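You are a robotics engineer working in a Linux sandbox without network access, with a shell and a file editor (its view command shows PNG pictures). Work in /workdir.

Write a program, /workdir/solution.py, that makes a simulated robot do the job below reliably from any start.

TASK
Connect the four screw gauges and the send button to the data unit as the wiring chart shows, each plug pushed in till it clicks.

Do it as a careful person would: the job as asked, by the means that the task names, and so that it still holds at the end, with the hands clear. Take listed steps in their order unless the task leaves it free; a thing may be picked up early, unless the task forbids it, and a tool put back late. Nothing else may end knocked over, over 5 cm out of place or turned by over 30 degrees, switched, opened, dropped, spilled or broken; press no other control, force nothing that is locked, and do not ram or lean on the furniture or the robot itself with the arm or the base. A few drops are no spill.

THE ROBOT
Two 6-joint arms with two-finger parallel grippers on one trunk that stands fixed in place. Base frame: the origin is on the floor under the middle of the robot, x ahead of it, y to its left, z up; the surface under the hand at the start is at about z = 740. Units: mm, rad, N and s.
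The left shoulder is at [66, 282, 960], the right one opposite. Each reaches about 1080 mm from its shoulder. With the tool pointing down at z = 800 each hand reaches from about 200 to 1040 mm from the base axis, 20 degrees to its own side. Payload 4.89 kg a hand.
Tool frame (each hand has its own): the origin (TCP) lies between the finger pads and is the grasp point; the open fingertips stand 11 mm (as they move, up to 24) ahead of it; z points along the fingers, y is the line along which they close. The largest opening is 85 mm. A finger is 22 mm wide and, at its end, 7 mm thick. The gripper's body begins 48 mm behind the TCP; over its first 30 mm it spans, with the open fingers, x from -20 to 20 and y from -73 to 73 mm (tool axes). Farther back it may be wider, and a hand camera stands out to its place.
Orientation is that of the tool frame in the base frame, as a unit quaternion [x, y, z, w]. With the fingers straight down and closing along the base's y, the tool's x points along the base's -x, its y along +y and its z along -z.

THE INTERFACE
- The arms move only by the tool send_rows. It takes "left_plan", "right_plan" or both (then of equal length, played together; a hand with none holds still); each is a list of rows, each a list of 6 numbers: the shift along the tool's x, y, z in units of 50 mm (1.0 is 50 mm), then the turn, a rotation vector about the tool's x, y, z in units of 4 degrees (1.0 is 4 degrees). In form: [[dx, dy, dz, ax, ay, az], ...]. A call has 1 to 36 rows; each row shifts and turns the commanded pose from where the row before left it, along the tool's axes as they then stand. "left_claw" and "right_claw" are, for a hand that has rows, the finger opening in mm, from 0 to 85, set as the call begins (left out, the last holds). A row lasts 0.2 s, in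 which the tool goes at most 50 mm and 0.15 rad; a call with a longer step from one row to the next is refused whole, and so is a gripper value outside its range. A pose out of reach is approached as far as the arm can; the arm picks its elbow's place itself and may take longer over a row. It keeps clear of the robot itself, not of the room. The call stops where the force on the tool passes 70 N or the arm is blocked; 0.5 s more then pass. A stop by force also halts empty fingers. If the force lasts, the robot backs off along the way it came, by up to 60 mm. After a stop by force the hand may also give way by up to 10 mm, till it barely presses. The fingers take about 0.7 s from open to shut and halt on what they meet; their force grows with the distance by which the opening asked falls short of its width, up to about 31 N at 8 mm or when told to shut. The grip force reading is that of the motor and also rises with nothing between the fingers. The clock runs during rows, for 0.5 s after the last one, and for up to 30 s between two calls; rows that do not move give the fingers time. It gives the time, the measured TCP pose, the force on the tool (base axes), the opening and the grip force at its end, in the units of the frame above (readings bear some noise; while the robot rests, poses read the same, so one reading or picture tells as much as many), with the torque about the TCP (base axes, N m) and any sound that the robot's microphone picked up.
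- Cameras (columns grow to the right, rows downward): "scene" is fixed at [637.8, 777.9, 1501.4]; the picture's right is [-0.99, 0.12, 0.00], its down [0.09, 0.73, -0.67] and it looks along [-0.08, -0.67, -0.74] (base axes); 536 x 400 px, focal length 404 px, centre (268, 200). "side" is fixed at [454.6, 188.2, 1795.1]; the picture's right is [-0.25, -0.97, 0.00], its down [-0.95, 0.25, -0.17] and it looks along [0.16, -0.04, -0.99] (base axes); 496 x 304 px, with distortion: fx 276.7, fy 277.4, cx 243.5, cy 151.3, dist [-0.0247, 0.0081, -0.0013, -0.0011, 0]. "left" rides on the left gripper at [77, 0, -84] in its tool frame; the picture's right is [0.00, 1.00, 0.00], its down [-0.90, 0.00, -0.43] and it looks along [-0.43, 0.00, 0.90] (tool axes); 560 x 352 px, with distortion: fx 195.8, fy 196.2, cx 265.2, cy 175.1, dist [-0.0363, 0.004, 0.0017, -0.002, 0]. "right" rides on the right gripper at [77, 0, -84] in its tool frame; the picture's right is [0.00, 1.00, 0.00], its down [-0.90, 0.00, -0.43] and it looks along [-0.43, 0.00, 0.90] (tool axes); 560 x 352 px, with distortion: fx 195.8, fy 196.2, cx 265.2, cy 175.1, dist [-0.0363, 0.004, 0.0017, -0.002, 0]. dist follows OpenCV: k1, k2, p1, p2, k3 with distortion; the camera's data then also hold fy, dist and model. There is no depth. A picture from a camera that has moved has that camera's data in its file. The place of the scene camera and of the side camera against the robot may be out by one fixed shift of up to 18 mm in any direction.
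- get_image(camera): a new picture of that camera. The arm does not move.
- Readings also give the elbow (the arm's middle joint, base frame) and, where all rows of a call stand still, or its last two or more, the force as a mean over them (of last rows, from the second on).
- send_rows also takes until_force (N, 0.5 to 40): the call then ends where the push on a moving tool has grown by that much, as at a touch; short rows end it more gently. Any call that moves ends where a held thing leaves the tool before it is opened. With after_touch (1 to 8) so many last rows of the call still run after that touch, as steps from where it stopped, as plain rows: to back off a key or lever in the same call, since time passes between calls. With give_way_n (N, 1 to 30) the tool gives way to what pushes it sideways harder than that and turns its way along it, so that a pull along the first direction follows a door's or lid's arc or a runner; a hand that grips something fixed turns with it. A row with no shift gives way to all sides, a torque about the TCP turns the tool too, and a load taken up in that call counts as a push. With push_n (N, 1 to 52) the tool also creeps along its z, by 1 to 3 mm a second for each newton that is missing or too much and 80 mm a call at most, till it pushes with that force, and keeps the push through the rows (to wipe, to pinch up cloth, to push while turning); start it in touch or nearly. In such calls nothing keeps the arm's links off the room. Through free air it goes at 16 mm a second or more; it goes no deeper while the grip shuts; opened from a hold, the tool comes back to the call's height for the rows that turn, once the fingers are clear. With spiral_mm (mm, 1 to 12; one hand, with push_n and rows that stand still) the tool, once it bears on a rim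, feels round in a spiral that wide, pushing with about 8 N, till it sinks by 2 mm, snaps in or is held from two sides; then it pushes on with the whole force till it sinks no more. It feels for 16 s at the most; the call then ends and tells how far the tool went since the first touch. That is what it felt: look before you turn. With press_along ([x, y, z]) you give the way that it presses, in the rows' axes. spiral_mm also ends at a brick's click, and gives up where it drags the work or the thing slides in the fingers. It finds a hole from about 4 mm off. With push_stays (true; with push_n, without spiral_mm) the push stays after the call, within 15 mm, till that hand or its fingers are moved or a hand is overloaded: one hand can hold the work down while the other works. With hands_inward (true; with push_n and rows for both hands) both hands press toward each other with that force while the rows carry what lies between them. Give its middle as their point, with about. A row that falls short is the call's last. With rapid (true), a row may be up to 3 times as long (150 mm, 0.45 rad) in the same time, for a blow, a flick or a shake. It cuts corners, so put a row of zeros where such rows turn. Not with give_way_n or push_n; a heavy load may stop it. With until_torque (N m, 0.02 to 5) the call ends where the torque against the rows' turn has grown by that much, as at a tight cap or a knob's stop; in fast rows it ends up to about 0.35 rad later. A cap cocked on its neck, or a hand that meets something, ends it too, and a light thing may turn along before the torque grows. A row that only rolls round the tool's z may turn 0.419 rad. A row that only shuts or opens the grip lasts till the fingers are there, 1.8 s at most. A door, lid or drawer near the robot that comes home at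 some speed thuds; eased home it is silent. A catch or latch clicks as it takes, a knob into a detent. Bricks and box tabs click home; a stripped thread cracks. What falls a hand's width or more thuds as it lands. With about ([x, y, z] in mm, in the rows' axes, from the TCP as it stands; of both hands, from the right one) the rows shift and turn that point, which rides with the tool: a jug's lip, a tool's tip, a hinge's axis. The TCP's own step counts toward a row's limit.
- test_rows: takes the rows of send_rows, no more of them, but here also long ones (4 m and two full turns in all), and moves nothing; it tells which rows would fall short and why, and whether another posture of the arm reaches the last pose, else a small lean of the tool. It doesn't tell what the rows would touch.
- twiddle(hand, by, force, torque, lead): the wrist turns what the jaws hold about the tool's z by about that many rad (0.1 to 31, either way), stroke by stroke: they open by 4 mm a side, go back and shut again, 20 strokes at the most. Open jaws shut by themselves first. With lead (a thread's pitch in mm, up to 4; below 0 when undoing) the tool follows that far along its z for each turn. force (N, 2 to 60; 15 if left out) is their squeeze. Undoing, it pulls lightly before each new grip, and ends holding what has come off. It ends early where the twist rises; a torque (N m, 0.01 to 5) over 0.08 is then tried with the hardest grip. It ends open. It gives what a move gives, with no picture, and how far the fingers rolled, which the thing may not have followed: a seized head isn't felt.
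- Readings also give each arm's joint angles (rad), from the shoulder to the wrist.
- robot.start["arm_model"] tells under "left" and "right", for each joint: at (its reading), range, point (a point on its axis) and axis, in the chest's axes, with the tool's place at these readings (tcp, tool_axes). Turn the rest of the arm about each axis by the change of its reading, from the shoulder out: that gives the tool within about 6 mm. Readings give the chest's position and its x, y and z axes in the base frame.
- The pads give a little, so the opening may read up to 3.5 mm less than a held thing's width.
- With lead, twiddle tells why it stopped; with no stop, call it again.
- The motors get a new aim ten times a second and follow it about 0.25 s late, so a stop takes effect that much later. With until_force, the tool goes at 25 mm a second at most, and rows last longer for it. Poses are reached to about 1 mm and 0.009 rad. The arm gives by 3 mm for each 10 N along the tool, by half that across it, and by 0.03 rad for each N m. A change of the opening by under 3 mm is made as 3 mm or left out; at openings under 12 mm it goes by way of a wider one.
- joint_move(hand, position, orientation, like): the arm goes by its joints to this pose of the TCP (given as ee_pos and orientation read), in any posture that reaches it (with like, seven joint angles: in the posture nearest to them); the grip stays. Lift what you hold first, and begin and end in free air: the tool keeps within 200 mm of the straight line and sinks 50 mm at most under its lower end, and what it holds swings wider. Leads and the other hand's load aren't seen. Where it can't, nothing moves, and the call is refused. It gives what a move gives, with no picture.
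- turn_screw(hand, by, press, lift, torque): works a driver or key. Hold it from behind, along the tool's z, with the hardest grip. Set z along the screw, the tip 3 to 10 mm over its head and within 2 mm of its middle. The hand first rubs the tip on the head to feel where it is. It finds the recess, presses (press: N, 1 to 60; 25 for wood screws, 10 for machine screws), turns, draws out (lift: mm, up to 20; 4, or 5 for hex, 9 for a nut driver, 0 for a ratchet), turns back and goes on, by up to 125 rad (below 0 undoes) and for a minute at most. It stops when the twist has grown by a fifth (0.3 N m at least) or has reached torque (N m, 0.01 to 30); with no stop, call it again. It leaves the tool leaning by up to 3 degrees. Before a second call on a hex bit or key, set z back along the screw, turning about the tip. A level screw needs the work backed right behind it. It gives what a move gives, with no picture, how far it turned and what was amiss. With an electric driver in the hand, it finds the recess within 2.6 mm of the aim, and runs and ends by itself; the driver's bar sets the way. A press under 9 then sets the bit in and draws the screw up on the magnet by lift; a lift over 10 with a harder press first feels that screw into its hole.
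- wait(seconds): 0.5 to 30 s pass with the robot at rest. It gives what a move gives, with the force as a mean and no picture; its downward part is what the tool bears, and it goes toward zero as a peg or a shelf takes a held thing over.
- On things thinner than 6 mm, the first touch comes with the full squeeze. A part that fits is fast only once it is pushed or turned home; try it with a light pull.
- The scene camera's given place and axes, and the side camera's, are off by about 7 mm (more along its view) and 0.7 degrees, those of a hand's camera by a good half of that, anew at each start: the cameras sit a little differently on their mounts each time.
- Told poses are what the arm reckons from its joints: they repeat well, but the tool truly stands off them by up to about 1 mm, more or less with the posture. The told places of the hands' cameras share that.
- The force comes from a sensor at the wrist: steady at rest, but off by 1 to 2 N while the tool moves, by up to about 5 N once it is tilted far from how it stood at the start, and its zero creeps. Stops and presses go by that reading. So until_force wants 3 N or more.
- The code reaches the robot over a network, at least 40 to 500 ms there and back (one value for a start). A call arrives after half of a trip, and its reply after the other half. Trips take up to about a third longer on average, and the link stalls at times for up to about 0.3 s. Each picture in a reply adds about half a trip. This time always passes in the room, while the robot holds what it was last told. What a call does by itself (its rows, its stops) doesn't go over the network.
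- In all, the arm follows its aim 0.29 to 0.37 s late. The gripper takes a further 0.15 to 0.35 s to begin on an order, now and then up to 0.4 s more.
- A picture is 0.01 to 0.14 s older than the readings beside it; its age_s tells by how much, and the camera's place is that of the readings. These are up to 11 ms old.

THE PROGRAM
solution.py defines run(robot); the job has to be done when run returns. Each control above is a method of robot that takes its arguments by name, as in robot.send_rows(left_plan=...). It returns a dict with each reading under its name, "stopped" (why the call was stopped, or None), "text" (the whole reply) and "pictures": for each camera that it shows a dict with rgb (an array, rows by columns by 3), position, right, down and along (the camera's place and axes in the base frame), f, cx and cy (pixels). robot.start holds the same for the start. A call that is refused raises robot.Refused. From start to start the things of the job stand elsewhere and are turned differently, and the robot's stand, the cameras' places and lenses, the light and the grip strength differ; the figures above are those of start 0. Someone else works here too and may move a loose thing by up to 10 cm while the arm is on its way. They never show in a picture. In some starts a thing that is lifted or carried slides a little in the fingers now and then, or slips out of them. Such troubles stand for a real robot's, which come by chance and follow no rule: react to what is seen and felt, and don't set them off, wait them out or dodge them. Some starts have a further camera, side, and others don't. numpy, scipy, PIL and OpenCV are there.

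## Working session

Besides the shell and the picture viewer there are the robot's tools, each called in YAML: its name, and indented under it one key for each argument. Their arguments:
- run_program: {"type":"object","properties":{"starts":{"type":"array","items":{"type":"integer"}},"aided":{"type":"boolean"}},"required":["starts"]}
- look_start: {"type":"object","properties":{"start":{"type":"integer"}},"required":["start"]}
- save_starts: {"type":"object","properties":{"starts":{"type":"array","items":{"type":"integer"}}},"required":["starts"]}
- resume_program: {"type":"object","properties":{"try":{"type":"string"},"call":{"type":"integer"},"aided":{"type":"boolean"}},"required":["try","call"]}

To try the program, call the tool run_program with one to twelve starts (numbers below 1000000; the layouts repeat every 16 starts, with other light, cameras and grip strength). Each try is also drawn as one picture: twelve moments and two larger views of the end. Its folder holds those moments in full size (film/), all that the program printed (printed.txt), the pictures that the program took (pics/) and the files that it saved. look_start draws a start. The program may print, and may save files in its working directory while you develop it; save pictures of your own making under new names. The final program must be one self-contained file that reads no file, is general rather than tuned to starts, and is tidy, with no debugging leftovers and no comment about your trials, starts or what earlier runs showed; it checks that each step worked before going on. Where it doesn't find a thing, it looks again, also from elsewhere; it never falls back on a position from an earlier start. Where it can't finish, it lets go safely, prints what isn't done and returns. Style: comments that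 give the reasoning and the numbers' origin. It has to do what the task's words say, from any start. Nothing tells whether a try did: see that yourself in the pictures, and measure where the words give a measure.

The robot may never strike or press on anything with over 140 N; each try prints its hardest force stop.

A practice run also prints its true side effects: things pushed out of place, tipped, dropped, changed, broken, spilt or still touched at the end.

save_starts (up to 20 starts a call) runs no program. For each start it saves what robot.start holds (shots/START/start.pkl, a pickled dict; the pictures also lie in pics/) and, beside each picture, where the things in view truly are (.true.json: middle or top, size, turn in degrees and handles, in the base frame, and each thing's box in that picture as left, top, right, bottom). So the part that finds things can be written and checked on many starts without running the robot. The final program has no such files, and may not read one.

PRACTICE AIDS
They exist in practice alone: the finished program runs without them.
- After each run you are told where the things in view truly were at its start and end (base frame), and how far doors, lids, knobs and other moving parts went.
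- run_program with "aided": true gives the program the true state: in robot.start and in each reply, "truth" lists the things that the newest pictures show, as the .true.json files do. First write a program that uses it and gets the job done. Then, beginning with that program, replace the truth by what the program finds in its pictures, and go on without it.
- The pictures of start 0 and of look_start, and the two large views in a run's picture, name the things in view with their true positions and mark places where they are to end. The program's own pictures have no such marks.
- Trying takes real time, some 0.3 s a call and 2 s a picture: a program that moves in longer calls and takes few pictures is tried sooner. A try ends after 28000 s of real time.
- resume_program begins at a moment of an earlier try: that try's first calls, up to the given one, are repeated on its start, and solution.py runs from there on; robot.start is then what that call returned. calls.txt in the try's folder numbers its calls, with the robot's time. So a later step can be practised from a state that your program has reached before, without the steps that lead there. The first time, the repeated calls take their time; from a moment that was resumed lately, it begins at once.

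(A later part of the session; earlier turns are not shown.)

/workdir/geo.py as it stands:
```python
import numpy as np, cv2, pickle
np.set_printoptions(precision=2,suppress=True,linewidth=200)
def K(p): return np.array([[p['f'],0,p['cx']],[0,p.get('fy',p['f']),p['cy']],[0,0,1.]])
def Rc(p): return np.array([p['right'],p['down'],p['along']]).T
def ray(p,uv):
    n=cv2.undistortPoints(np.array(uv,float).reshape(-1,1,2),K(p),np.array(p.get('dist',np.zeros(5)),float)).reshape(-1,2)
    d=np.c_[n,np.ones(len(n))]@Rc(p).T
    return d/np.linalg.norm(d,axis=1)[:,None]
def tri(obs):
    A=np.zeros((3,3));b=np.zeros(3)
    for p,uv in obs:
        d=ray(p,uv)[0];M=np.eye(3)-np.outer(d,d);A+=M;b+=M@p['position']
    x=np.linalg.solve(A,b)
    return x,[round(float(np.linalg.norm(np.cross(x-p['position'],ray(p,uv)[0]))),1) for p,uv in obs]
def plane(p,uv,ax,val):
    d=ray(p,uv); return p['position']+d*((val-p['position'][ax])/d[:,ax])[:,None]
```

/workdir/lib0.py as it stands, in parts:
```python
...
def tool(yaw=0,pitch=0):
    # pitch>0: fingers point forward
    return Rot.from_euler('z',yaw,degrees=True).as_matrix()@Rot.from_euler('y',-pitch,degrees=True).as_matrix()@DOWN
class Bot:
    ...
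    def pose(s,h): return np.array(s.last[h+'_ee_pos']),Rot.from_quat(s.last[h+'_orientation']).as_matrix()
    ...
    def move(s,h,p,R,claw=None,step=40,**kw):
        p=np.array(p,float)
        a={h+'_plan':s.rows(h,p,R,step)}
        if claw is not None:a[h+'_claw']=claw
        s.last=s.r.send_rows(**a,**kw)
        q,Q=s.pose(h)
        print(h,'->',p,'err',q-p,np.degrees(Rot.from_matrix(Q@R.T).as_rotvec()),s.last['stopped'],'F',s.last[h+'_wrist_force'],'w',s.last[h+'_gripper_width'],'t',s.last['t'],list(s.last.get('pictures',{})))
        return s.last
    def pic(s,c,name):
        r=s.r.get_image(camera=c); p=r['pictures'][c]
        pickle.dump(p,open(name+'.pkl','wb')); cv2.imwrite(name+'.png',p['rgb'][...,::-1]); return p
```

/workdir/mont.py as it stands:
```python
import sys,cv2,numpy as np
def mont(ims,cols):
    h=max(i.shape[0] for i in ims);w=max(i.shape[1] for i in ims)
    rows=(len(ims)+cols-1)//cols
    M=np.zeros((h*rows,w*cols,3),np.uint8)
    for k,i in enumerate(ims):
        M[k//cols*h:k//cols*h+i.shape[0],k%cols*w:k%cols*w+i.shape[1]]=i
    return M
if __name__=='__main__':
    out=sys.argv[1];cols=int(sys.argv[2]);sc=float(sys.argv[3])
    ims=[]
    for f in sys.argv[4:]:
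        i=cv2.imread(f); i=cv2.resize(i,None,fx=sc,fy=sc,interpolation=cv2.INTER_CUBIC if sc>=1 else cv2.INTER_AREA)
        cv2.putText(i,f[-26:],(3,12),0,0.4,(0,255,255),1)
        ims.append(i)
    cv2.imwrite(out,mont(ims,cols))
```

View /workdir/v/a.png

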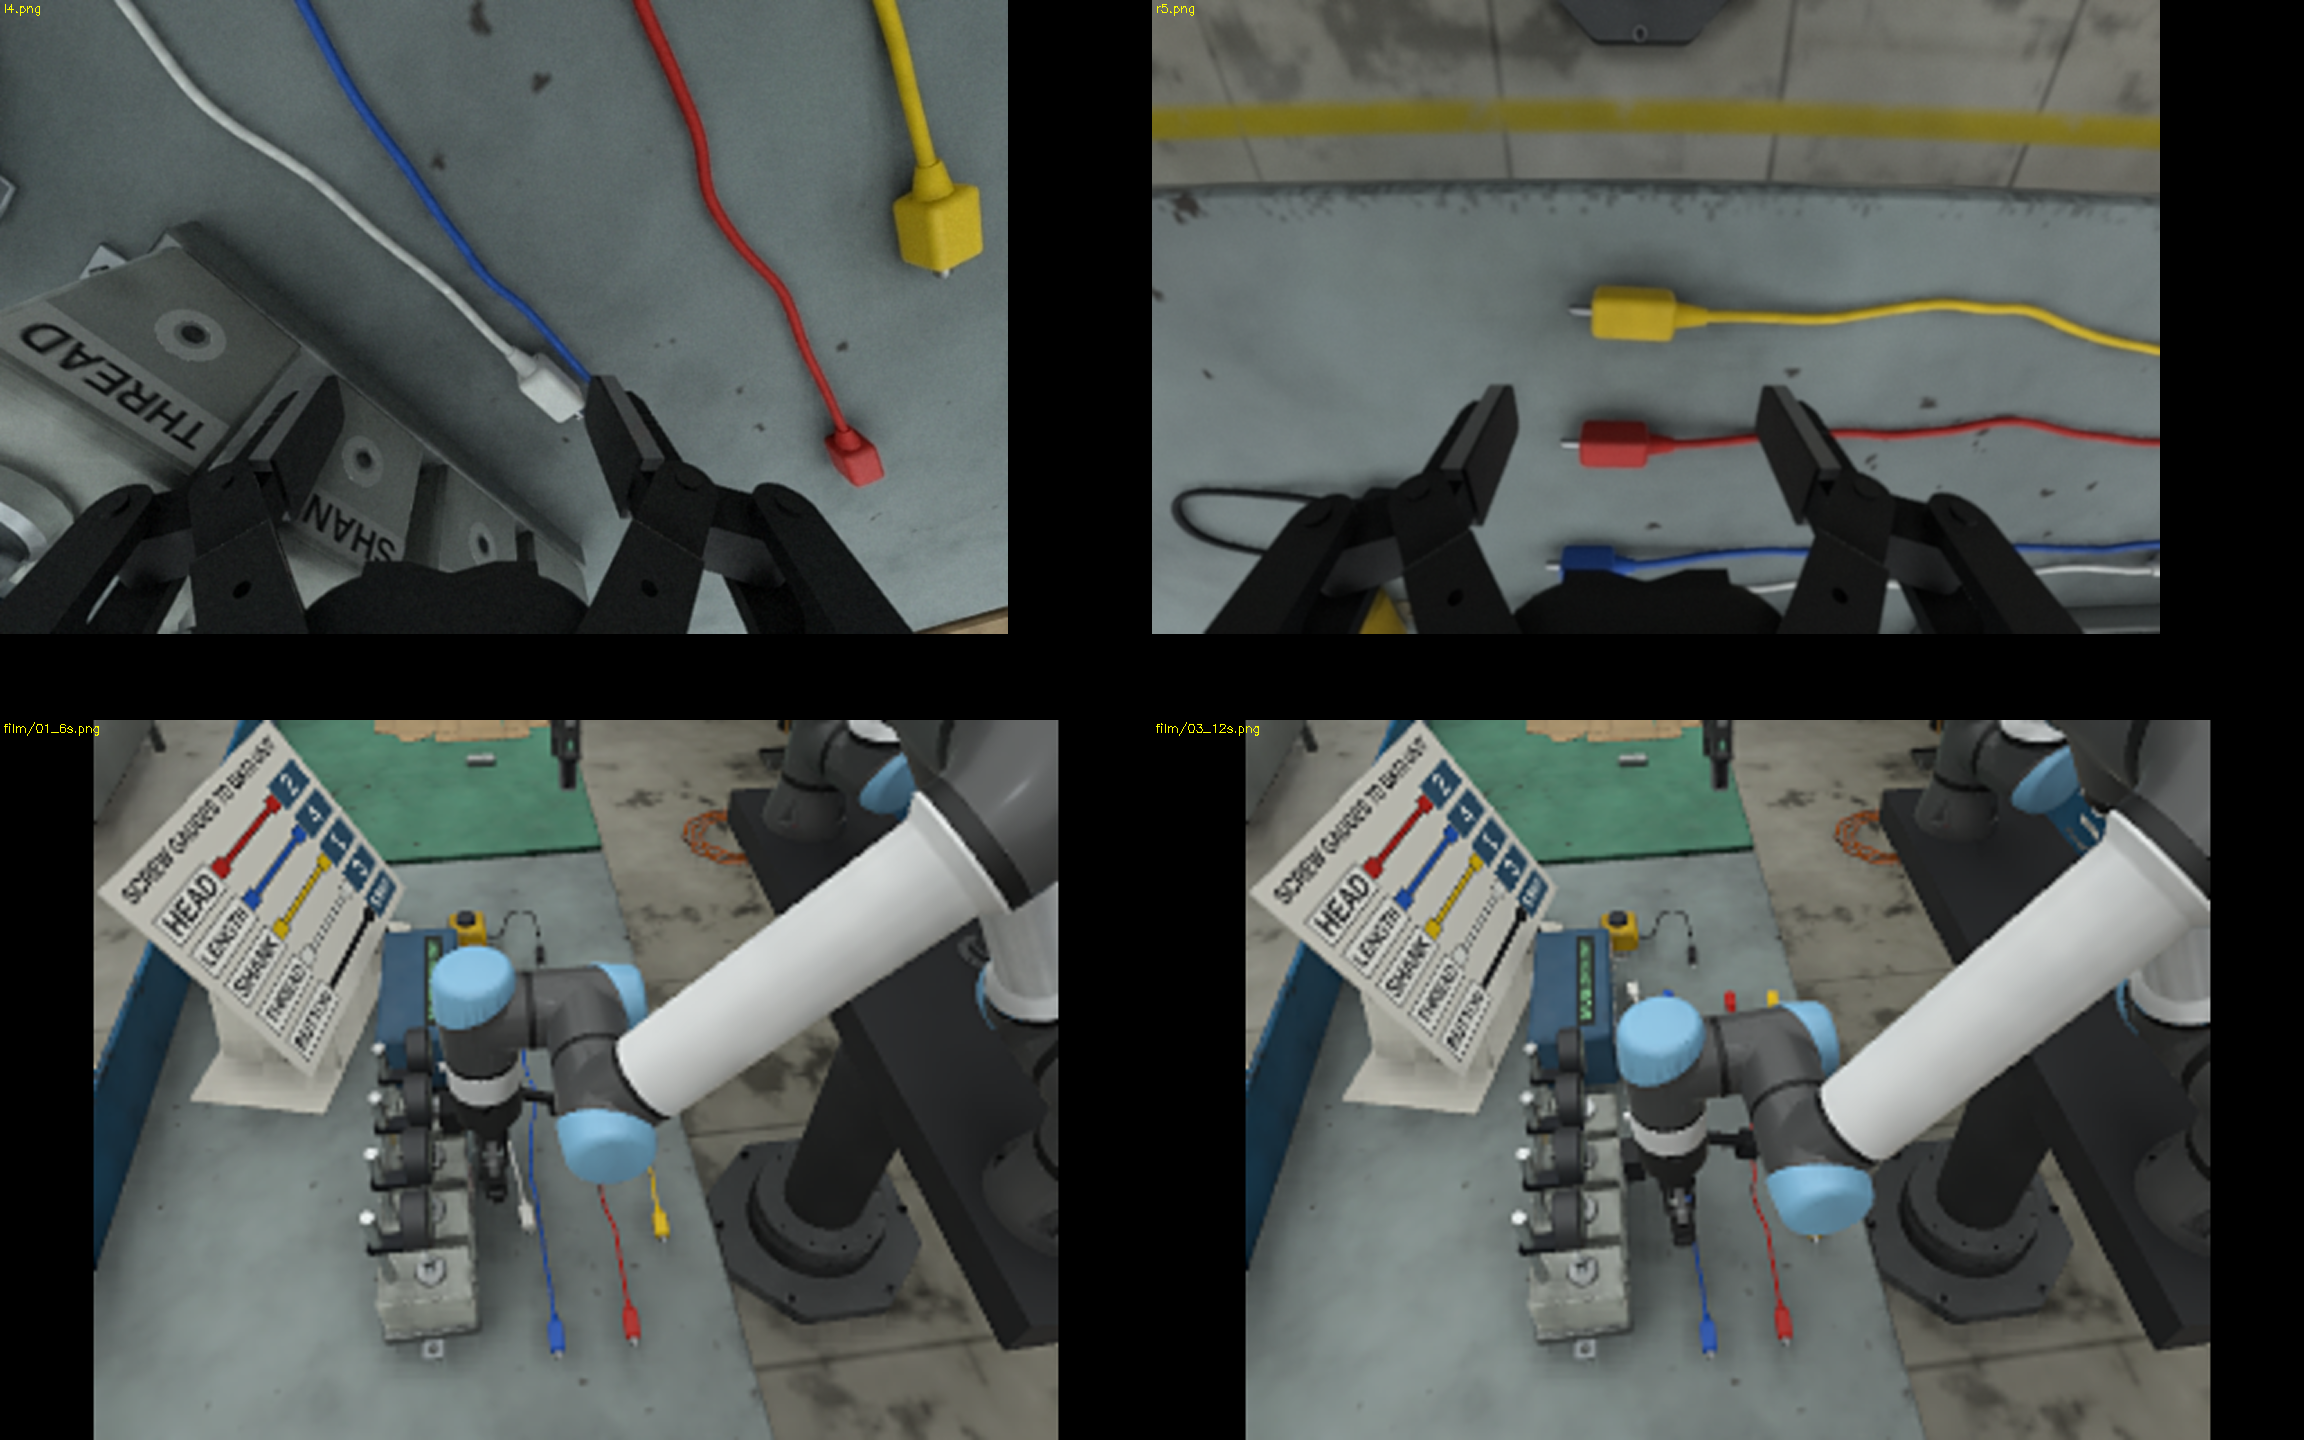

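```bash
cd /workdir; cat lib0.py > solution.py; cat >> solution.py <<'E'
def run(robot):
    b=Bot(robot)
    b.move('left',[550,300,950],tool(0,0),claw=30)
    b.move('right',[550,80,1080],tool(90,50)); b.pic('right','g1')
    b.move('left',[550,300,950],tool(90,0),claw=30); b.pic('right','g2'); b.pic('left','c30')
    b.move('left',[550,300,950],tool(90,0),claw=16); b.pic('right','g3'); b.pic('left','c16')
    b.move('right',[550,-150,1050],tool(0,0))
    R=tool(87,20)
    g=np.array([494,364,748.])
    b.move('left',g-R[:,2]*18+[0,0,50],R,claw=32); b.pic('left','p1')
    b.move('left',g-R[:,2]*18+[0,0,4],R); b.pic('left','p2')
    r=b.move('left',g-R[:,2]*18+[0,0,-8],R,until_force=4,step=2); print(r['text'])
    p,_=b.pose('left')
    b.move('left',p+[0,0,1.5],R)
    b.last=robot.send_rows(left_plan=[[0]*6],left_claw=0); print(b.last['text']); b.pic('left','p3')
    p,_=b.pose('left')
    off=R.T@(g-p); print('off',off)
    b.move('left',p+[0,0,60],R); b.pic('left','p4')
    R=tool(0,20)
    s=np.array([712,284,784.5])
    r=b.move('left',s-[50,0,0]-R@off,R); b.pic('left','p5')
    print([t for t in r['truth'] if 'yellow' in t['name']])
    b.move('right',[660,120,830],tool(70,30)); b.pic('right','p6')
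    r=b.move('left',s-[10,0,0]-R@off,R,until_force=5,step=2); print(r['text']); b.pic('left','p7'); b.pic('right','p8')
    print([t for t in r['truth'] if 'yellow' in t['name']])
E
```

```text
(no output)
```

run_program:
  starts: [0]
  aided: true

```text
start 0: the program ran to its end; ended at 36 s after 27 calls; force stops 0; side effects: sg yellow lead a is still touched; picture: runs/003_start0/film.png
truly, at the start (base frame, mm): red lead middle [544.0, 222.0, 743.0]; red plug middle [550.0, 476.0, 748.0], turned -92.0 degrees; red plug middle [539.0, -31.0, 748.0], turned -81.0 degrees; blue lead middle [632.0, 216.0, 743.0]; blue plug middle [631.0, 480.0, 748.0], turned -71.0 degrees; blue plug middle [633.0, -48.0, 748.0], turned -81.0 degrees; yellow lead middle [484.0, 170.0, 743.0]; yellow plug middle [494.0, 364.0, 748.0], turned -111.0 degrees; yellow plug middle [474.0, -23.0, 748.0], turned -40.0 degrees; white lead middle [667.0, 130.0, 743.0]; white plug middle [649.0, 333.0, 748.0], turned -74.0 degrees; white plug middle [684.0, -73.0, 748.0], turned -78.0 degrees; black lead middle [611.0, -237.0, 743.0]; black plug middle [586.0, -147.0, 748.0], turned 62.0 degrees; wiring chart middle [940.0, -89.0, 908.0], turned -105.0 degrees
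truly, at the end (base frame, mm): red lead middle [544.0, 222.0, 743.0]; red plug middle [550.0, 476.0, 748.0], turned -91.0 degrees; red plug middle [539.0, -31.0, 748.0], turned -80.0 degrees; blue lead middle [632.0, 216.0, 743.0]; blue plug middle [631.0, 480.0, 748.0], turned -71.0 degrees; blue plug middle [633.0, -48.0, 748.0], turned -81.0 degrees; yellow lead middle [552.0, 170.0, 756.0]; yellow plug middle [684.0, 283.0, 784.0], turned 179.0 degrees; yellow plug middle [477.0, -5.0, 748.0], turned 122.0 degrees; white lead middle [667.0, 130.0, 743.0]; white plug middle [649.0, 333.0, 748.0], turned -74.0 degrees; white plug middle [684.0, -73.0, 748.0], turned -78.0 degrees; black lead middle [611.0, -237.0, 743.0]; black plug middle [586.0, -147.0, 748.0], turned 62.0 degrees; wiring chart middle [940.0, -89.0, 908.0], turned -105.0 degrees
 0.39 19.48]
left -> [494.1 358.4 826.7] err [-0.5  0.   0.6] [-0.29 -0.01  0.28] None F [0.0, -1.0, 0.5] w 16.0 t 24.4 []
left -> [656.41 283.61 803.2 ] err [ 0.29 -0.51  0.3 ] [ 0.04 -0.39 -0.23] None F [-0.1, -0.5, 0.4] w 16.0 t 27.9 []
[{'name': 'yellow lead', 'centre': [536.0, 166.0, 755.0], 'corners': [[638.0, 283.0, 785.0], [610.0, 279.0, 780.0], [480.0, 10.0, 748.0], [480.0, 10.0, 748.0]], 'top_z': 785.0}, {'name': 'yellow plug', 'centre': [662.0, 283.0, 785.0], 'size': [16.0, 16.0, 52.0], 'yaw': -108.0, 'tilt': 90, 'foot_top_z': [777.0, 793.0]}, {'name': 'yellow plug', 'centre': [475.0, -14.0, 748.0], 'size': [16.0, 16.0, 52.0], 'yaw': 128.0, 'tilt': 90, 'foot_top_z': [740.0, 756.0]}]
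right -> [660. 120. 830.] err [-1.  -0.3  0.1] [-0.06 -0.15 -0.19] None F [-2.2, -1.2, -0.7] w 85.7 t 31.2 []
left -> [696.41 283.61 803.2 ] err [-17.01  -0.31   0.  ] [0.23 0.19 0.04] stopped in row 15 (left hand): the force on the tool changed by as much as was asked; the commanded pose now lies on the row's line, as far along as the tool got F [-1.4, -0.6, 0.1] w 16.0 t 35.1 []
t: 35.1
left_ee_pos: [679.4, 283.3, 803.2]
left_orientation: [0.0, 0.985, 0.002, 0.172]
left_wrist_force: [-1.4, -0.6, 0.1]
left_torque: [0.09, 0.01, 0.07]
left_gripper_width: 16.0
left_gripper_force: 30.5
left_joint angles: [0.007, 0.555, 0.0, 1.99, 2.89, 1.576, 0.005]
left_elbow: [284.0, 412.2, 1321.0]
right_ee_pos: [658.5, 120.0, 830.3]
right_orientation: [-0.553, 0.791, 0.148, 0.214]
right_wrist_force: [-2.9, -0.3, 0.4]
right_torque: [0.09, -0.1, -0.05]
right_gripper_width: 85.7
right_gripper_force: 0.1
right_joint angles: [0.461, 0.789, 0.0, 1.504, 2.695, 1.218, -0.688]
right_elbow: [327.1, -279.8, 1258.9]
left joints allow a turn about the tool's z of: [2.967, -2.967]
chest position: [-0.0, -0.1, 960.0]
chest axes: [[1.0, 0.0, 0.0001], [0.0, 1.0, 0.0], [-0.0001, 0.0, 1.0]]
stopped in row 15 (left hand): the force on the tool changed by as much as was asked; the commanded pose now lies on the row's line, as far along as the tool got
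[{'name': 'yellow lead', 'centre': [552.0, 170.0, 756.0], 'corners': [[661.0, 284.0, 785.0], [637.0, 281.0, 782.0], [484.0, 18.0, 748.0], [484.0, 18.0, 748.0]], 'top_z': 785.0}, {'name': 'yellow plug', 'centre': [684.0, 283.0, 784.0], 'size': [16.0, 16.0, 52.0], 'yaw': 178.0, 'tilt': 89, 'foot_top_z': [776.0, 793.0]}, {'name': 'yellow plug', 'centre': [477.0, -5.0, 748.0], 'size': [16.0, 16.0, 52.0], 'yaw': 122.0, 'tilt': 90, 'foot_top_z': [740.0, 756.0]}]
```

```bash
cd /workdir/runs/003_start0; grep -v '^right_\|^chest\|joint\|elbow' printed.txt | head -32|cut -c1-330; python3 ../../mont.py ../../v/a.png 2 1.7 g1.png g2.png g3.png c16.png;  python3 ../../mont.py ../../v/b.png 3 1.2 p[1-8].png
```

```text
left -> [550. 300. 950.] err [-0.1  0.4 -0.4] [-0.11 -0.11  0.  ] None F [0.3, -0.3, 0.4] w 30.4 t 1.8 []
right -> [ 550.   80. 1080.] err [0.  0.2 0.4] [ 0.05 -0.26 -0.21] None F [-1.0, 0.3, 0.0] w 85.2 t 5.4 []
left -> [550. 300. 950.] err [-0.4  0.1 -0.3] [ 0.16 -0.    0.  ] None F [-0.5, -0.3, 0.0] w 30.4 t 9.1 []
left -> [550. 300. 950.] err [ 0.7 -0.1 -0.2] [ 0.16 -0.   -0.08] None F [-0.6, -0.2, -0.3] w 16.3 t 11.2 []
right -> [ 550. -150. 1050.] err [0.3 0.1 0.1] [0.11 0.   0.  ] None F [-0.1, -0.5, -0.1] w 85.2 t 15.4 []
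left -> [493.68 357.85 814.91] err [-0.68 -0.95  0.59] [-0.36  0.32 -0.15] None F [0.2, -0.6, 0.5] w 32.5 t 17.0 []
left -> [493.68 357.85 768.91] err [ 0.22  0.25 -0.41] [ 0.12 -0.14  0.51] None F [0.0, 0.0, 0.9] w 32.5 t 18.4 []
left -> [493.68 357.85 756.91] err [0.32 0.55 8.89] [ 0.04 -0.1  -0.15] stopped in row 4 (left hand): the force on the tool changed by as much as was asked; the commanded pose now lies on the row's line, as far along as the tool got F [0.2, -1.5, 1.7] w 32.5 t 20.2 []
t: 20.2
left_ee_pos: [494.0, 358.4, 765.8]
left_orientation: [-0.677, 0.715, 0.119, 0.127]
left_wrist_force: [0.2, -1.5, 1.7]
left_torque: [0.12, 0.04, 0.01]
left_gripper_width: 32.5
left_gripper_force: 0.2
stopped in row 4 (left hand): the force on the tool changed by as much as was asked; the commanded pose now lies on the row's line, as far along as the tool got
left -> [494.  358.4 767.3] err [-0.1  0.  -0.6] [ 0.12 -0.19 -0.16] None F [0.0, -1.2, 1.0] w 32.5 t 21.2 []
t: 22.8
left_ee_pos: [494.1, 358.4, 766.7]
left_orientation: [-0.677, 0.715, 0.122, 0.126]
left_wrist_force: [-0.2, -0.8, 1.0]
left_mean force: [-0.11, -0.95, 0.88]
left_torque: [0.08, -0.02, 0.01]
left_gripper_width: 16.0
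left_gripper_force: 31.3
off [ 1.15  0.39 19.48]
left -> [494.1 358.4 826.7] err [-0.5  0.   0.6] [-0.29 -0.01  0.28] None F [0.0, -1.0, 0.5] w 16.0 t 24.4 []
left -> [656.41 283.61 803.2 ] err [ 0.29 -0.51  0.3 ] [ 0.04 -0.39 -0.23] None F [-0.1, -0.5, 0.4] w 16.0 t 27.9 []
[{'name': 'yellow lead', 'centre': [536.0, 166.0, 755.0], 'corners': [[638.0, 283.0, 785.0], [610.0, 279.0, 780.0], [480.0, 10.0, 748.0], [480.0, 10.0, 748.0]], 'top_z': 785.0}, {'name': 'yellow plug', 'centre': [662.0, 283.0, 785.0], 'size': [16.0, 16.0, 52.0], 'yaw': -108.0, 'tilt': 90, 'foot_top_z': [777.0, 793.0]}, {'name': 
right -> [660. 120. 830.] err [-1.  -0.3  0.1] [-0.06 -0.15 -0.19] None F [-2.2, -1.2, -0.7] w 85.7 t 31.2 []
left -> [696.41 283.61 803.2 ] err [-17.01  -0.31   0.  ] [0.23 0.19 0.04] stopped in row 15 (left hand): the force on the tool changed by as much as was asked; the commanded pose now lies on the row's line, as far along as the tool got F [-1.4, -0.6, 0.1] w 16.0 t 35.1 []
t: 35.1
```

View /workdir/v/a.png

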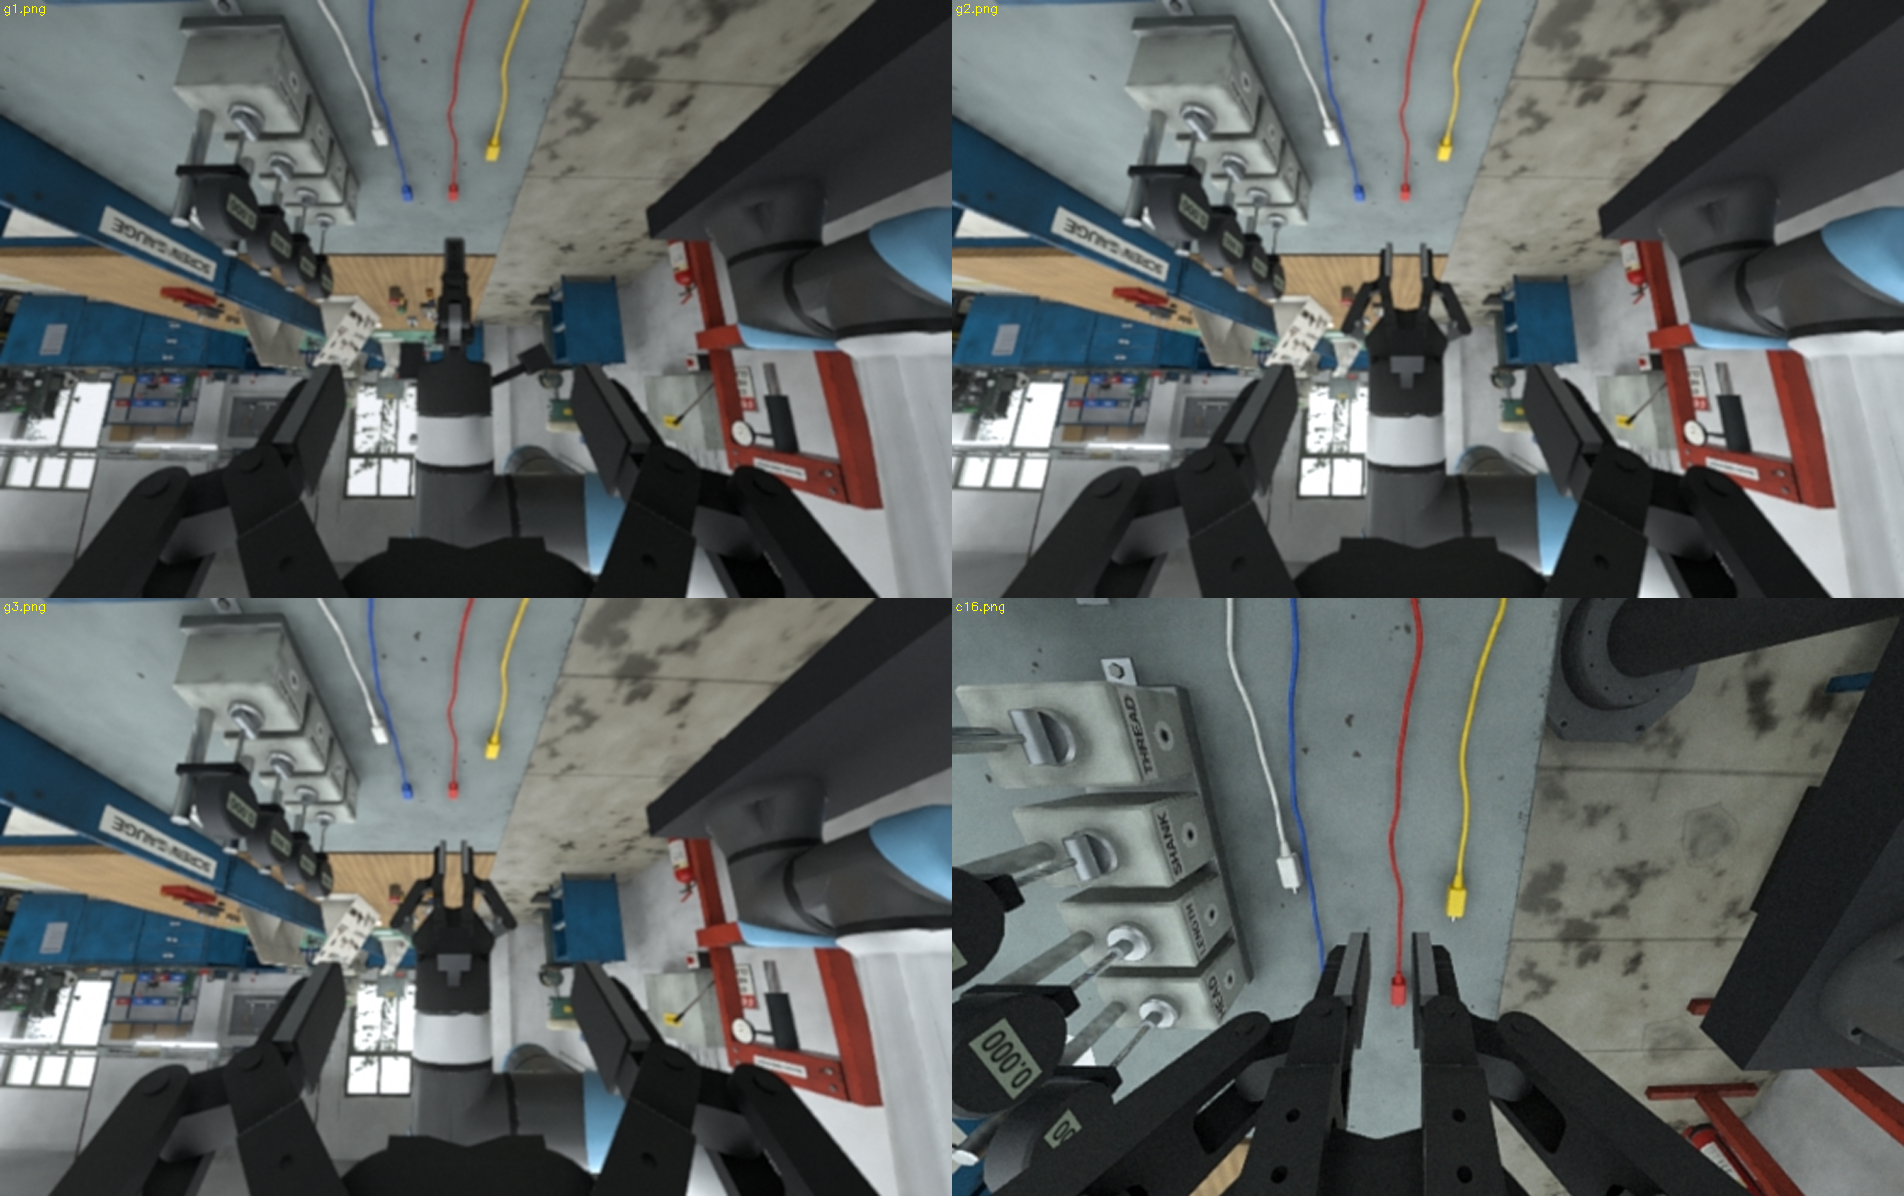

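View /workdir/v/b.png

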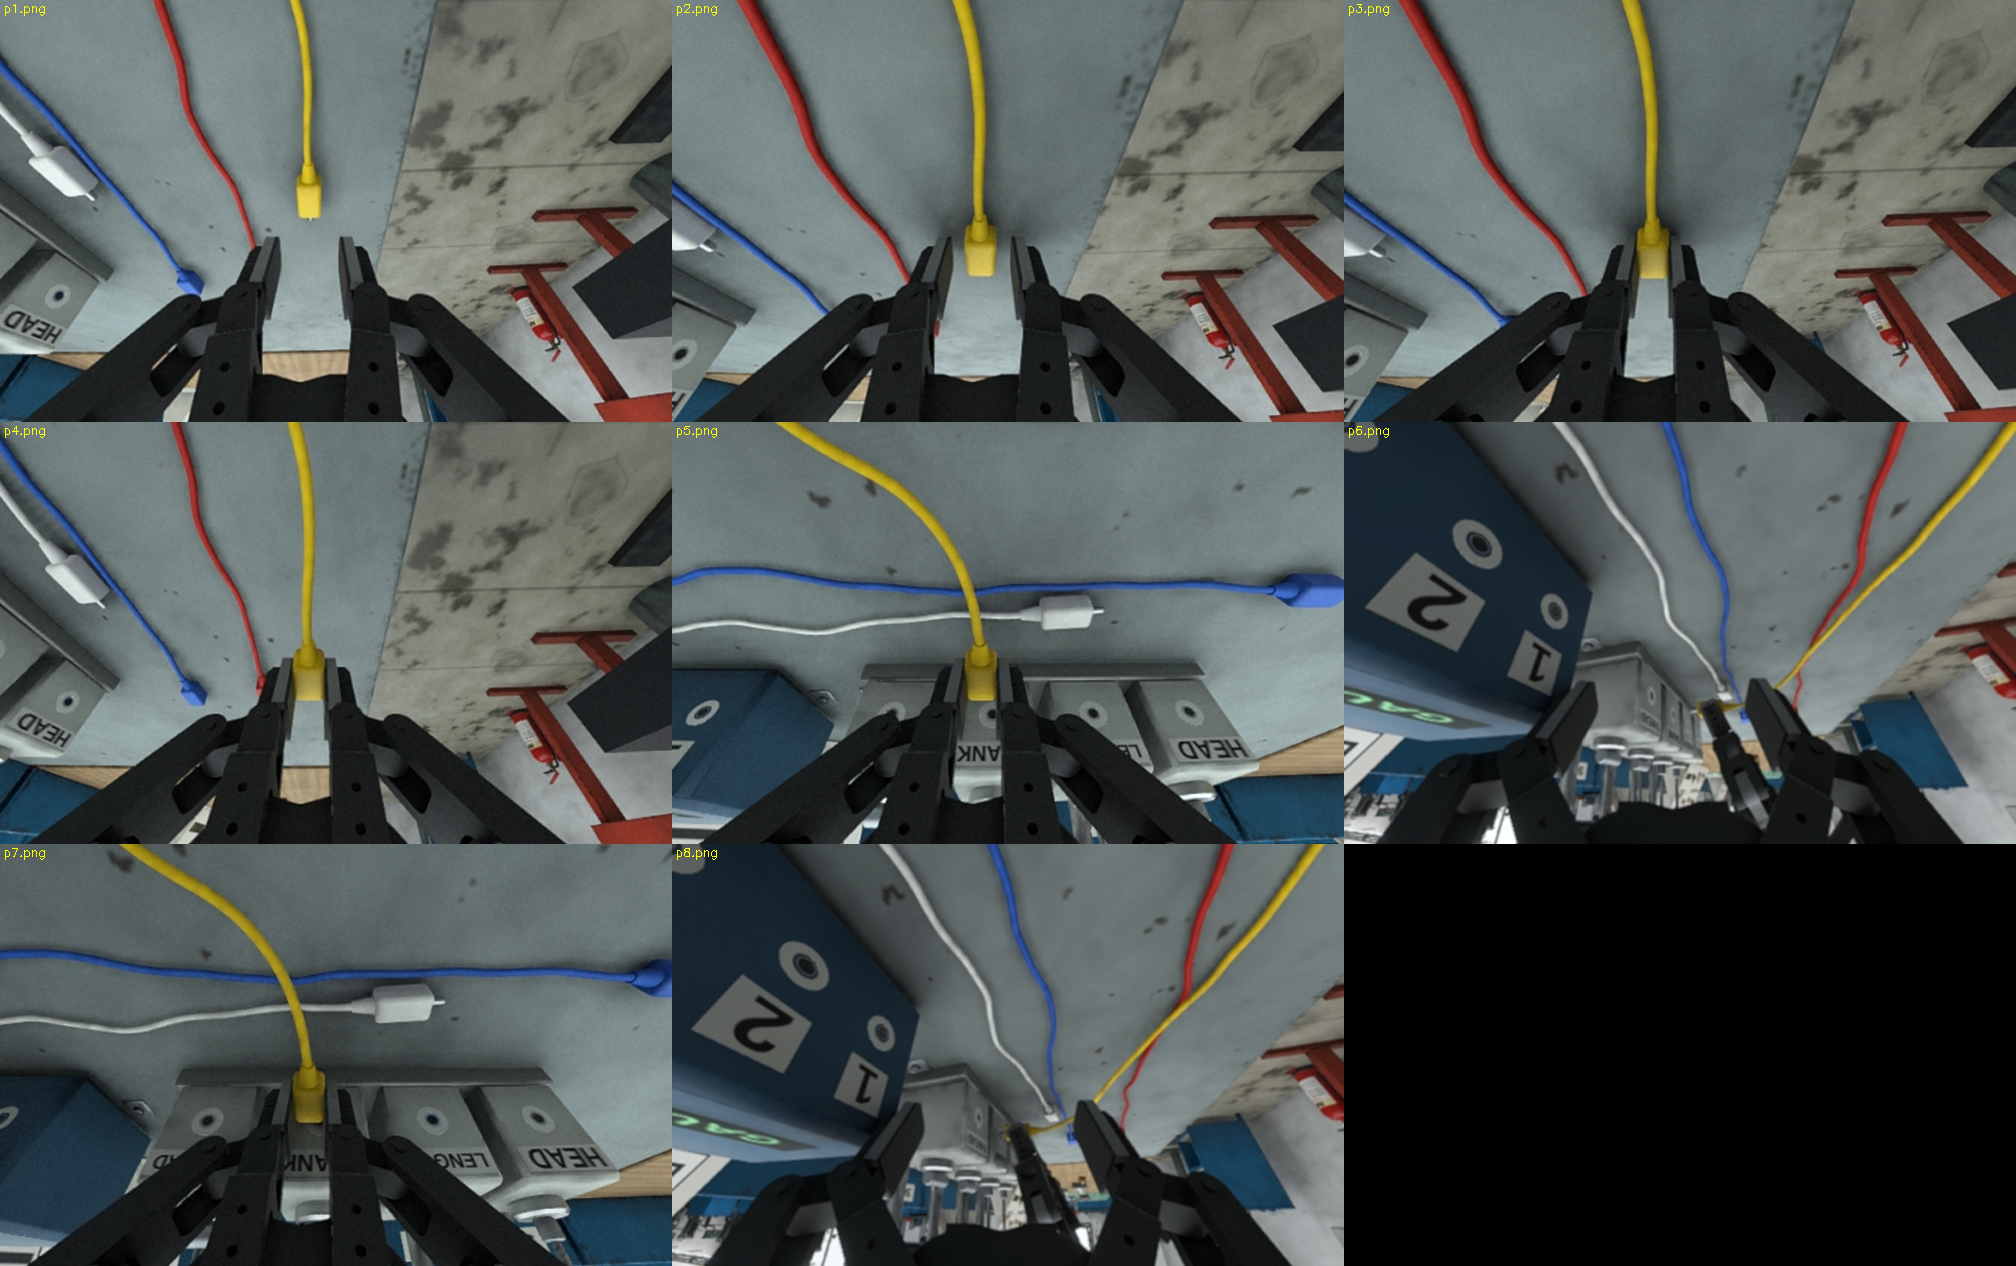

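```bash
cd /workdir; python3 - <<'E'
from geo import *
for n,ax in (('g1',0),('g2',0)):
    p=pickle.load(open(f'runs/003_start0/{n}.pkl','rb'))
    xs=np.arange(-130,130,.33);zs=np.arange(220,-40,-.33)
    X,Z=np.meshgrid(xs,zs);P=np.stack([550+X,X*0+300,950+Z],-1).reshape(-1,3)
    uv=cv2.projectPoints((P-p['position'])@Rc(p),np.zeros(3),np.zeros(3),K(p),p['dist'])[0].reshape(*X.shape,2).astype(np.float32)
    im=cv2.remap(p['rgb'][...,::-1].copy(),uv[...,0],uv[...,1],cv2.INTER_CUBIC)
    im=(255*(im/255.)**.6).astype(np.uint8)
    for v in range(-120,130,20): c=int((v+130)/.33);cv2.line(im,(c,0),(c,999),(0,255,0),1);cv2.putText(im,str(v),(c,12),0,.4,(0,0,255))
    for v in range(-40,220,20): c=int((220-v)/.33);cv2.line(im,(0,c),(999,c),(0,255,0),1);cv2.putText(im,str(v),(0,c),0,.4,(0,0,255))
    cv2.imwrite(f'v/{n}.png',im)
E
python3 mont.py v/a.png 2 1 v/g1.png v/g2.png
cat lib0.py > solution.py; cat >> solution.py <<'E'
def run(robot):
    b=Bot(robot)
    def show(r):
        print('   ',[(t['centre'],t['tilt']) for t in r['truth'] if 'yellow plug' in t['name']][:1], [l for l in r['text'].split('\n') if not l.startswith(('left','right','chest','t:'))], r['left_torque'])
    p,R=b.pose('left'); R=tool(0,20)
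    for i in range(7):
        p=p+[2,0,0]
        r=b.move('left',p,R); show(r)
    b.pic('left','p7'); b.pic('right','p8')
E
```

```text
(no output)
```

resume_program:
  try: "003_start0"
  call: 27
  aided: true

```text
start 0: the program ran to its end; ended at 43 s after 9 calls; force stops 0; side effects: sg yellow lead a is still touched; picture: runs/004_start0/film.png
truly, at the start (base frame, mm): red lead middle [544.0, 222.0, 743.0]; red plug middle [550.0, 476.0, 748.0], turned -92.0 degrees; red plug middle [539.0, -31.0, 748.0], turned -81.0 degrees; blue lead middle [632.0, 216.0, 743.0]; blue plug middle [631.0, 480.0, 748.0], turned -71.0 degrees; blue plug middle [633.0, -48.0, 748.0], turned -81.0 degrees; yellow lead middle [484.0, 170.0, 743.0]; yellow plug middle [494.0, 364.0, 748.0], turned -111.0 degrees; yellow plug middle [474.0, -23.0, 748.0], turned -40.0 degrees; white lead middle [667.0, 130.0, 743.0]; white plug middle [649.0, 333.0, 748.0], turned -74.0 degrees; white plug middle [684.0, -73.0, 748.0], turned -78.0 degrees; black lead middle [611.0, -237.0, 743.0]; black plug middle [586.0, -147.0, 748.0], turned 62.0 degrees; wiring chart middle [940.0, -89.0, 908.0], turned -105.0 degrees
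truly, at the end (base frame, mm): red lead middle [544.0, 222.0, 743.0]; red plug middle [550.0, 476.0, 748.0], turned -90.0 degrees; red plug middle [539.0, -31.0, 748.0], turned -77.0 degrees; blue lead middle [632.0, 216.0, 743.0]; blue plug middle [631.0, 480.0, 748.0], turned -71.0 degrees; blue plug middle [633.0, -48.0, 748.0], turned -81.0 degrees; yellow lead middle [552.0, 170.0, 753.0]; yellow plug middle [685.0, 283.0, 783.0], turned 0.0 degrees; yellow plug middle [477.0, -5.0, 748.0], turned 123.0 degrees; white lead middle [667.0, 130.0, 743.0]; white plug middle [649.0, 333.0, 748.0], turned -74.0 degrees; white plug middle [684.0, -73.0, 748.0], turned -78.0 degrees; black lead middle [611.0, -237.0, 743.0]; black plug middle [586.0, -147.0, 748.0], turned 62.0 degrees; wiring chart middle [940.0, -89.0, 908.0], turned -105.0 degrees
left -> [681.4 283.4 803.4] err [-1.9  0.1 -0.1] [-0.36 -0.04  0.05] None F [-6.4, 0.3, 0.7] w 16.0 t 36.7 []
    [([685.0, 283.0, 784.0], 90)] [] [0.07, 0.07, 0.07]
left -> [683.4 283.4 803.4] err [-3.6 -0.1  0.3] [0.23 0.77 0.04] None F [-18.6, -0.8, 3.7] w 16.0 t 37.7 []
    [([685.0, 283.0, 785.0], 89)] [] [0.13, 0.27, 0.07]
left -> [685.4 283.4 803.4] err [-4.6 -0.3 -0.7] [-0.02  0.77  0.11] None F [-32.3, -0.4, 4.9] w 16.0 t 38.7 []
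    [([685.0, 283.0, 784.0], 90)] [] [0.11, 0.51, 0.09]
left -> [687.4 283.4 803.4] err [ 1.6 -0.5 -3.4] [ 0.13  0.08 -0.09] None F [-26.9, -2.1, -2.5] w 16.0 t 39.7 []
    [([685.0, 283.0, 780.0], 99)] [] [0.06, 0.52, 0.02]
left -> [689.4 283.4 803.4] err [-0.4 -0.3 -2.9] [-0.21  0.08 -0.15] None F [-24.3, -1.7, -8.2] w 16.0 t 40.7 []
    [([685.0, 283.0, 780.0], 99)] [] [0.16, 0.66, 0.06]
left -> [691.4 283.4 803.4] err [-2.3 -0.2 -1.4] [-0.3   0.66 -0.29] None F [-29.7, -3.3, -10.5] w 16.0 t 41.7 []
    [([685.0, 283.0, 782.0], 99)] [] [0.05, 0.78, -0.03]
left -> [693.4 283.4 803.4] err [-1.7 -0.3  0.8] [ 0.13  0.08 -0.09] None F [-34.8, -3.7, -9.6] w 16.0 t 42.7 []
    [([685.0, 283.0, 783.0], 96)] [] [-0.01, 0.79, 0.0]
```

View /workdir/v/a.png

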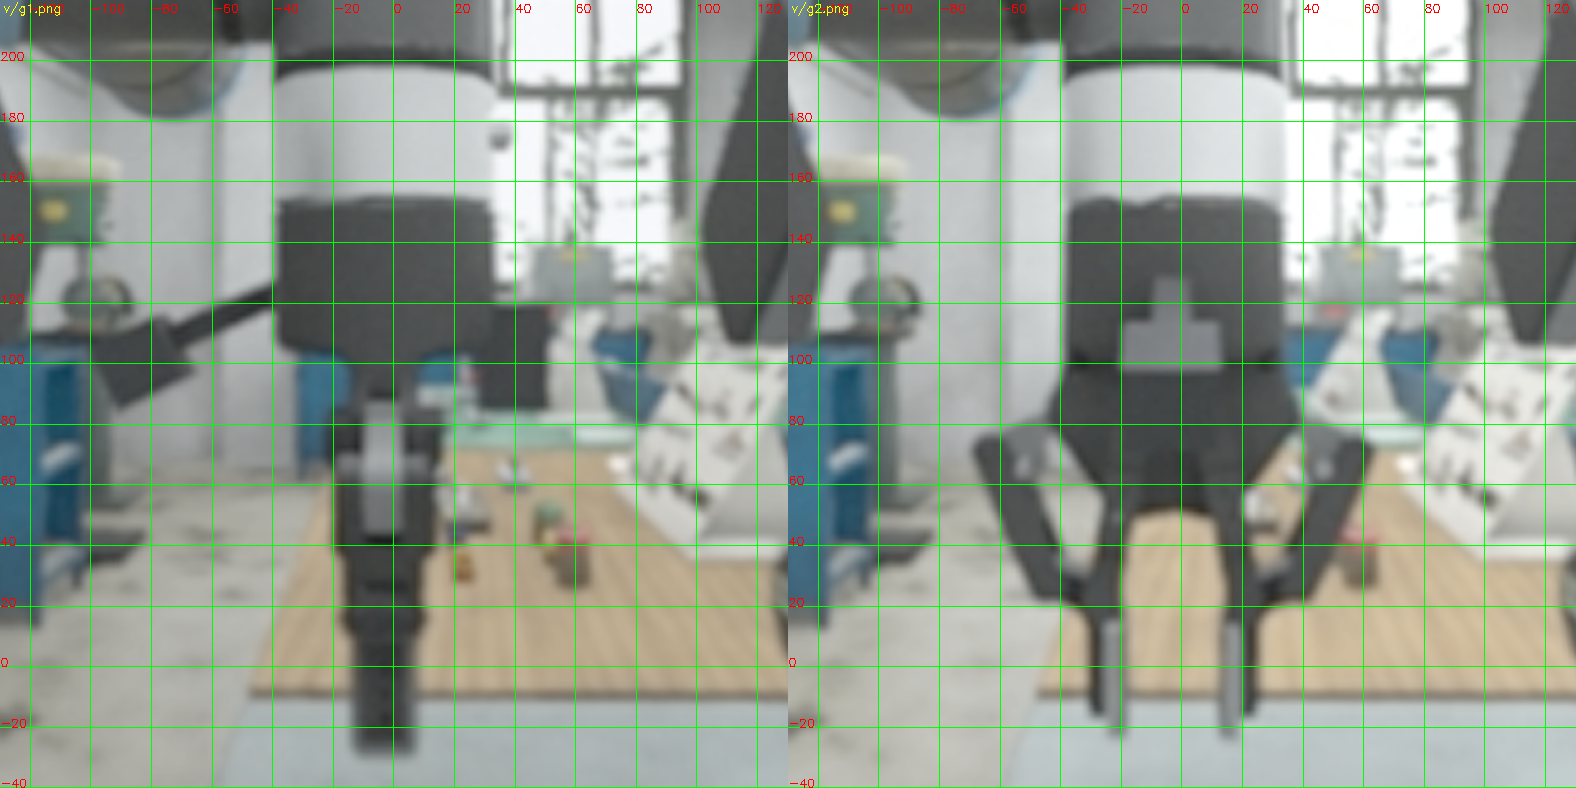

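```bash
cd /workdir; cat lib0.py > solution.py; cat >> solution.py <<'E'
def run(robot):
    b=Bot(robot)
    def show(r):
        print('   ',r['t'],r['left_ee_pos'],r['left_wrist_force'],[(t['centre'],t['tilt']) for t in r['truth'] if 'yellow plug' in t['name']][:1], [l for l in r['text'].split('\n') if not l.startswith(('left','right','chest','t:'))], r['left_torque'])
    p,R=b.pose('left'); R=tool(0,20)
    r=b.last=robot.send_rows(left_plan=[[0]*6]*3,push_n=18,spiral_mm=5,press_along=list(R.T@[1,0,0])); show(r); print(r.keys())
    b.pic('left','p7'); b.pic('right','p8')
    p,_=b.pose('left')
    for i in range(3):
        p=p+[1,0,0]
        r=b.move('left',p,R); show(r)
E
```

```text
(no output)
```

resume_program:
  try: "003_start0"
  call: 27
  aided: true

```text
start 0: the program ran to its end; ended at 48 s after 6 calls; force stops 0; side effects: sg yellow lead a is still touched; picture: runs/005_start0/film.png
truly, at the start (base frame, mm): red lead middle [544.0, 222.0, 743.0]; red plug middle [550.0, 476.0, 748.0], turned -92.0 degrees; red plug middle [539.0, -31.0, 748.0], turned -81.0 degrees; blue lead middle [632.0, 216.0, 743.0]; blue plug middle [631.0, 480.0, 748.0], turned -71.0 degrees; blue plug middle [633.0, -48.0, 748.0], turned -81.0 degrees; yellow lead middle [484.0, 170.0, 743.0]; yellow plug middle [494.0, 364.0, 748.0], turned -111.0 degrees; yellow plug middle [474.0, -23.0, 748.0], turned -40.0 degrees; white lead middle [667.0, 130.0, 743.0]; white plug middle [649.0, 333.0, 748.0], turned -74.0 degrees; white plug middle [684.0, -73.0, 748.0], turned -78.0 degrees; black lead middle [611.0, -237.0, 743.0]; black plug middle [586.0, -147.0, 748.0], turned 62.0 degrees; wiring chart middle [940.0, -89.0, 908.0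], turned -105.0 degrees
truly, at the end (base frame, mm): red lead middle [544.0, 222.0, 743.0]; red plug middle [550.0, 476.0, 748.0], turned -90.0 degrees; red plug middle [539.0, -31.0, 748.0], turned -76.0 degrees; blue lead middle [632.0, 216.0, 743.0]; blue plug middle [631.0, 480.0, 748.0], turned -71.0 degrees; yellow lead middle [560.0, 178.0, 757.0]; yellow plug middle [694.0, 290.0, 785.0], turned 174.0 degrees; yellow plug middle [480.0, 5.0, 748.0], turned 113.0 degrees; white lead middle [667.0, 130.0, 743.0]; white plug middle [649.0, 333.0, 748.0], turned -74.0 degrees; wiring chart middle [940.0, -89.0, 908.0], turned -105.0 degrees
    43.8 [689.5, 289.3, 805.3] [-1.3, -0.6, 0.2] [([693.0, 290.0, 786.0], 87)] ['the left tool went since the first touch: [9.7, 5.9, 1.8]', 'heard: snap', 'stopped in row 3 (left hand): it sank and bears again, or is held from two sides; the commanded pose is now the measured one'] [0.15, -0.02, 0.06]
dict_keys(['stopped', 'text', 't', 'left_ee_pos', 'left_orientation', 'left_wrist_force', 'left_mean force', 'left_torque', 'left_gripper_width', 'left_gripper_force', 'left_joint angles', 'left_elbow', 'right_ee_pos', 'right_orientation', 'right_wrist_force', 'right_mean force', 'right_torque', 'right_gripper_width', 'right_gripper_force', 'right_joint angles', 'right_elbow', "left joints allow a turn about the tool's z of", 'the left tool went since the first touch', 'chest position', 'chest axes', 'heard', 'stopped in row 3 (left hand)', 'truth', 'pictures'])
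left -> [690.5 289.3 805.3] err [-1.9  0.3 -1.1] [0.21 0.42 0.15] None F [-6.5, 0.1, 0.1] w 16.0 t 45.4 []
    45.4 [688.6, 289.6, 804.2] [-6.5, 0.1, 0.1] [([694.0, 290.0, 785.0], 89)] [] [0.06, 0.19, 0.05]
left -> [691.5 289.3 805.3] err [-2.7  0.5 -1.1] [-0.23  0.55 -0.04] None F [-14.2, 0.9, -1.1] w 16.0 t 46.5 []
    46.5 [688.8, 289.8, 804.2] [-14.2, 0.9, -1.1] [([694.0, 290.0, 785.0], 89)] [] [0.09, 0.33, 0.06]
left -> [692.5 289.3 805.3] err [-3.7  0.3 -1.1] [0.23 0.42 0.04] None F [-25.9, 2.3, -1.8] w 16.0 t 47.5 []
    47.5 [688.8, 289.6, 804.2] [-25.9, 2.3, -1.8] [([694.0, 290.0, 785.0], 89)] [] [0.16, 0.44, 0.13]
```

```bash
cd /workdir; cat lib0.py > solution.py; cat >> solution.py <<'E'
def run(robot):
    b=Bot(robot)
    import io,contextlib
    def mv(*a,**k):
        with contextlib.redirect_stdout(io.StringIO()): return b.move(*a,**k)
    def show(r,tag=''):
        print(tag,r['left_ee_pos'],r['left_wrist_force'],[(t['centre'],t['tilt']) for t in r['truth'] if 'yellow plug' in t['name']][:1], r.get('heard'),(r['stopped'] or '')[:18])
    R=tool(0,20)
    mv('left',[672,283,803.2],R)
    for dy,dz in ((3,0),(2,0),(0,2),(1,0)):
        mv('left',[674,289.6+dy,804.2+dz],R); mv('left',[674,289.6+dy,804.2+dz],R)
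        r=mv('left',[693,289.6+dy,804.2+dz],R,until_force=5,step=1); show(r,f'{dy} {dz}')
        p,_=b.pose('left')
        for i in range(8):
            r=mv('left',[p[0]+1.5*(i+1),289.6+dy,804.2+dz],R); show(r,'   ')
            if r['left_wrist_force'][0]<-16: break
        p,_=b.pose('left')
        if p[0]>686:
            for i in range(8):
                r=mv('left',[p[0]-1.5*(i+1),289.6+dy,804.2+dz],R); show(r,'   pull')
E
```

```text
(no output)
```

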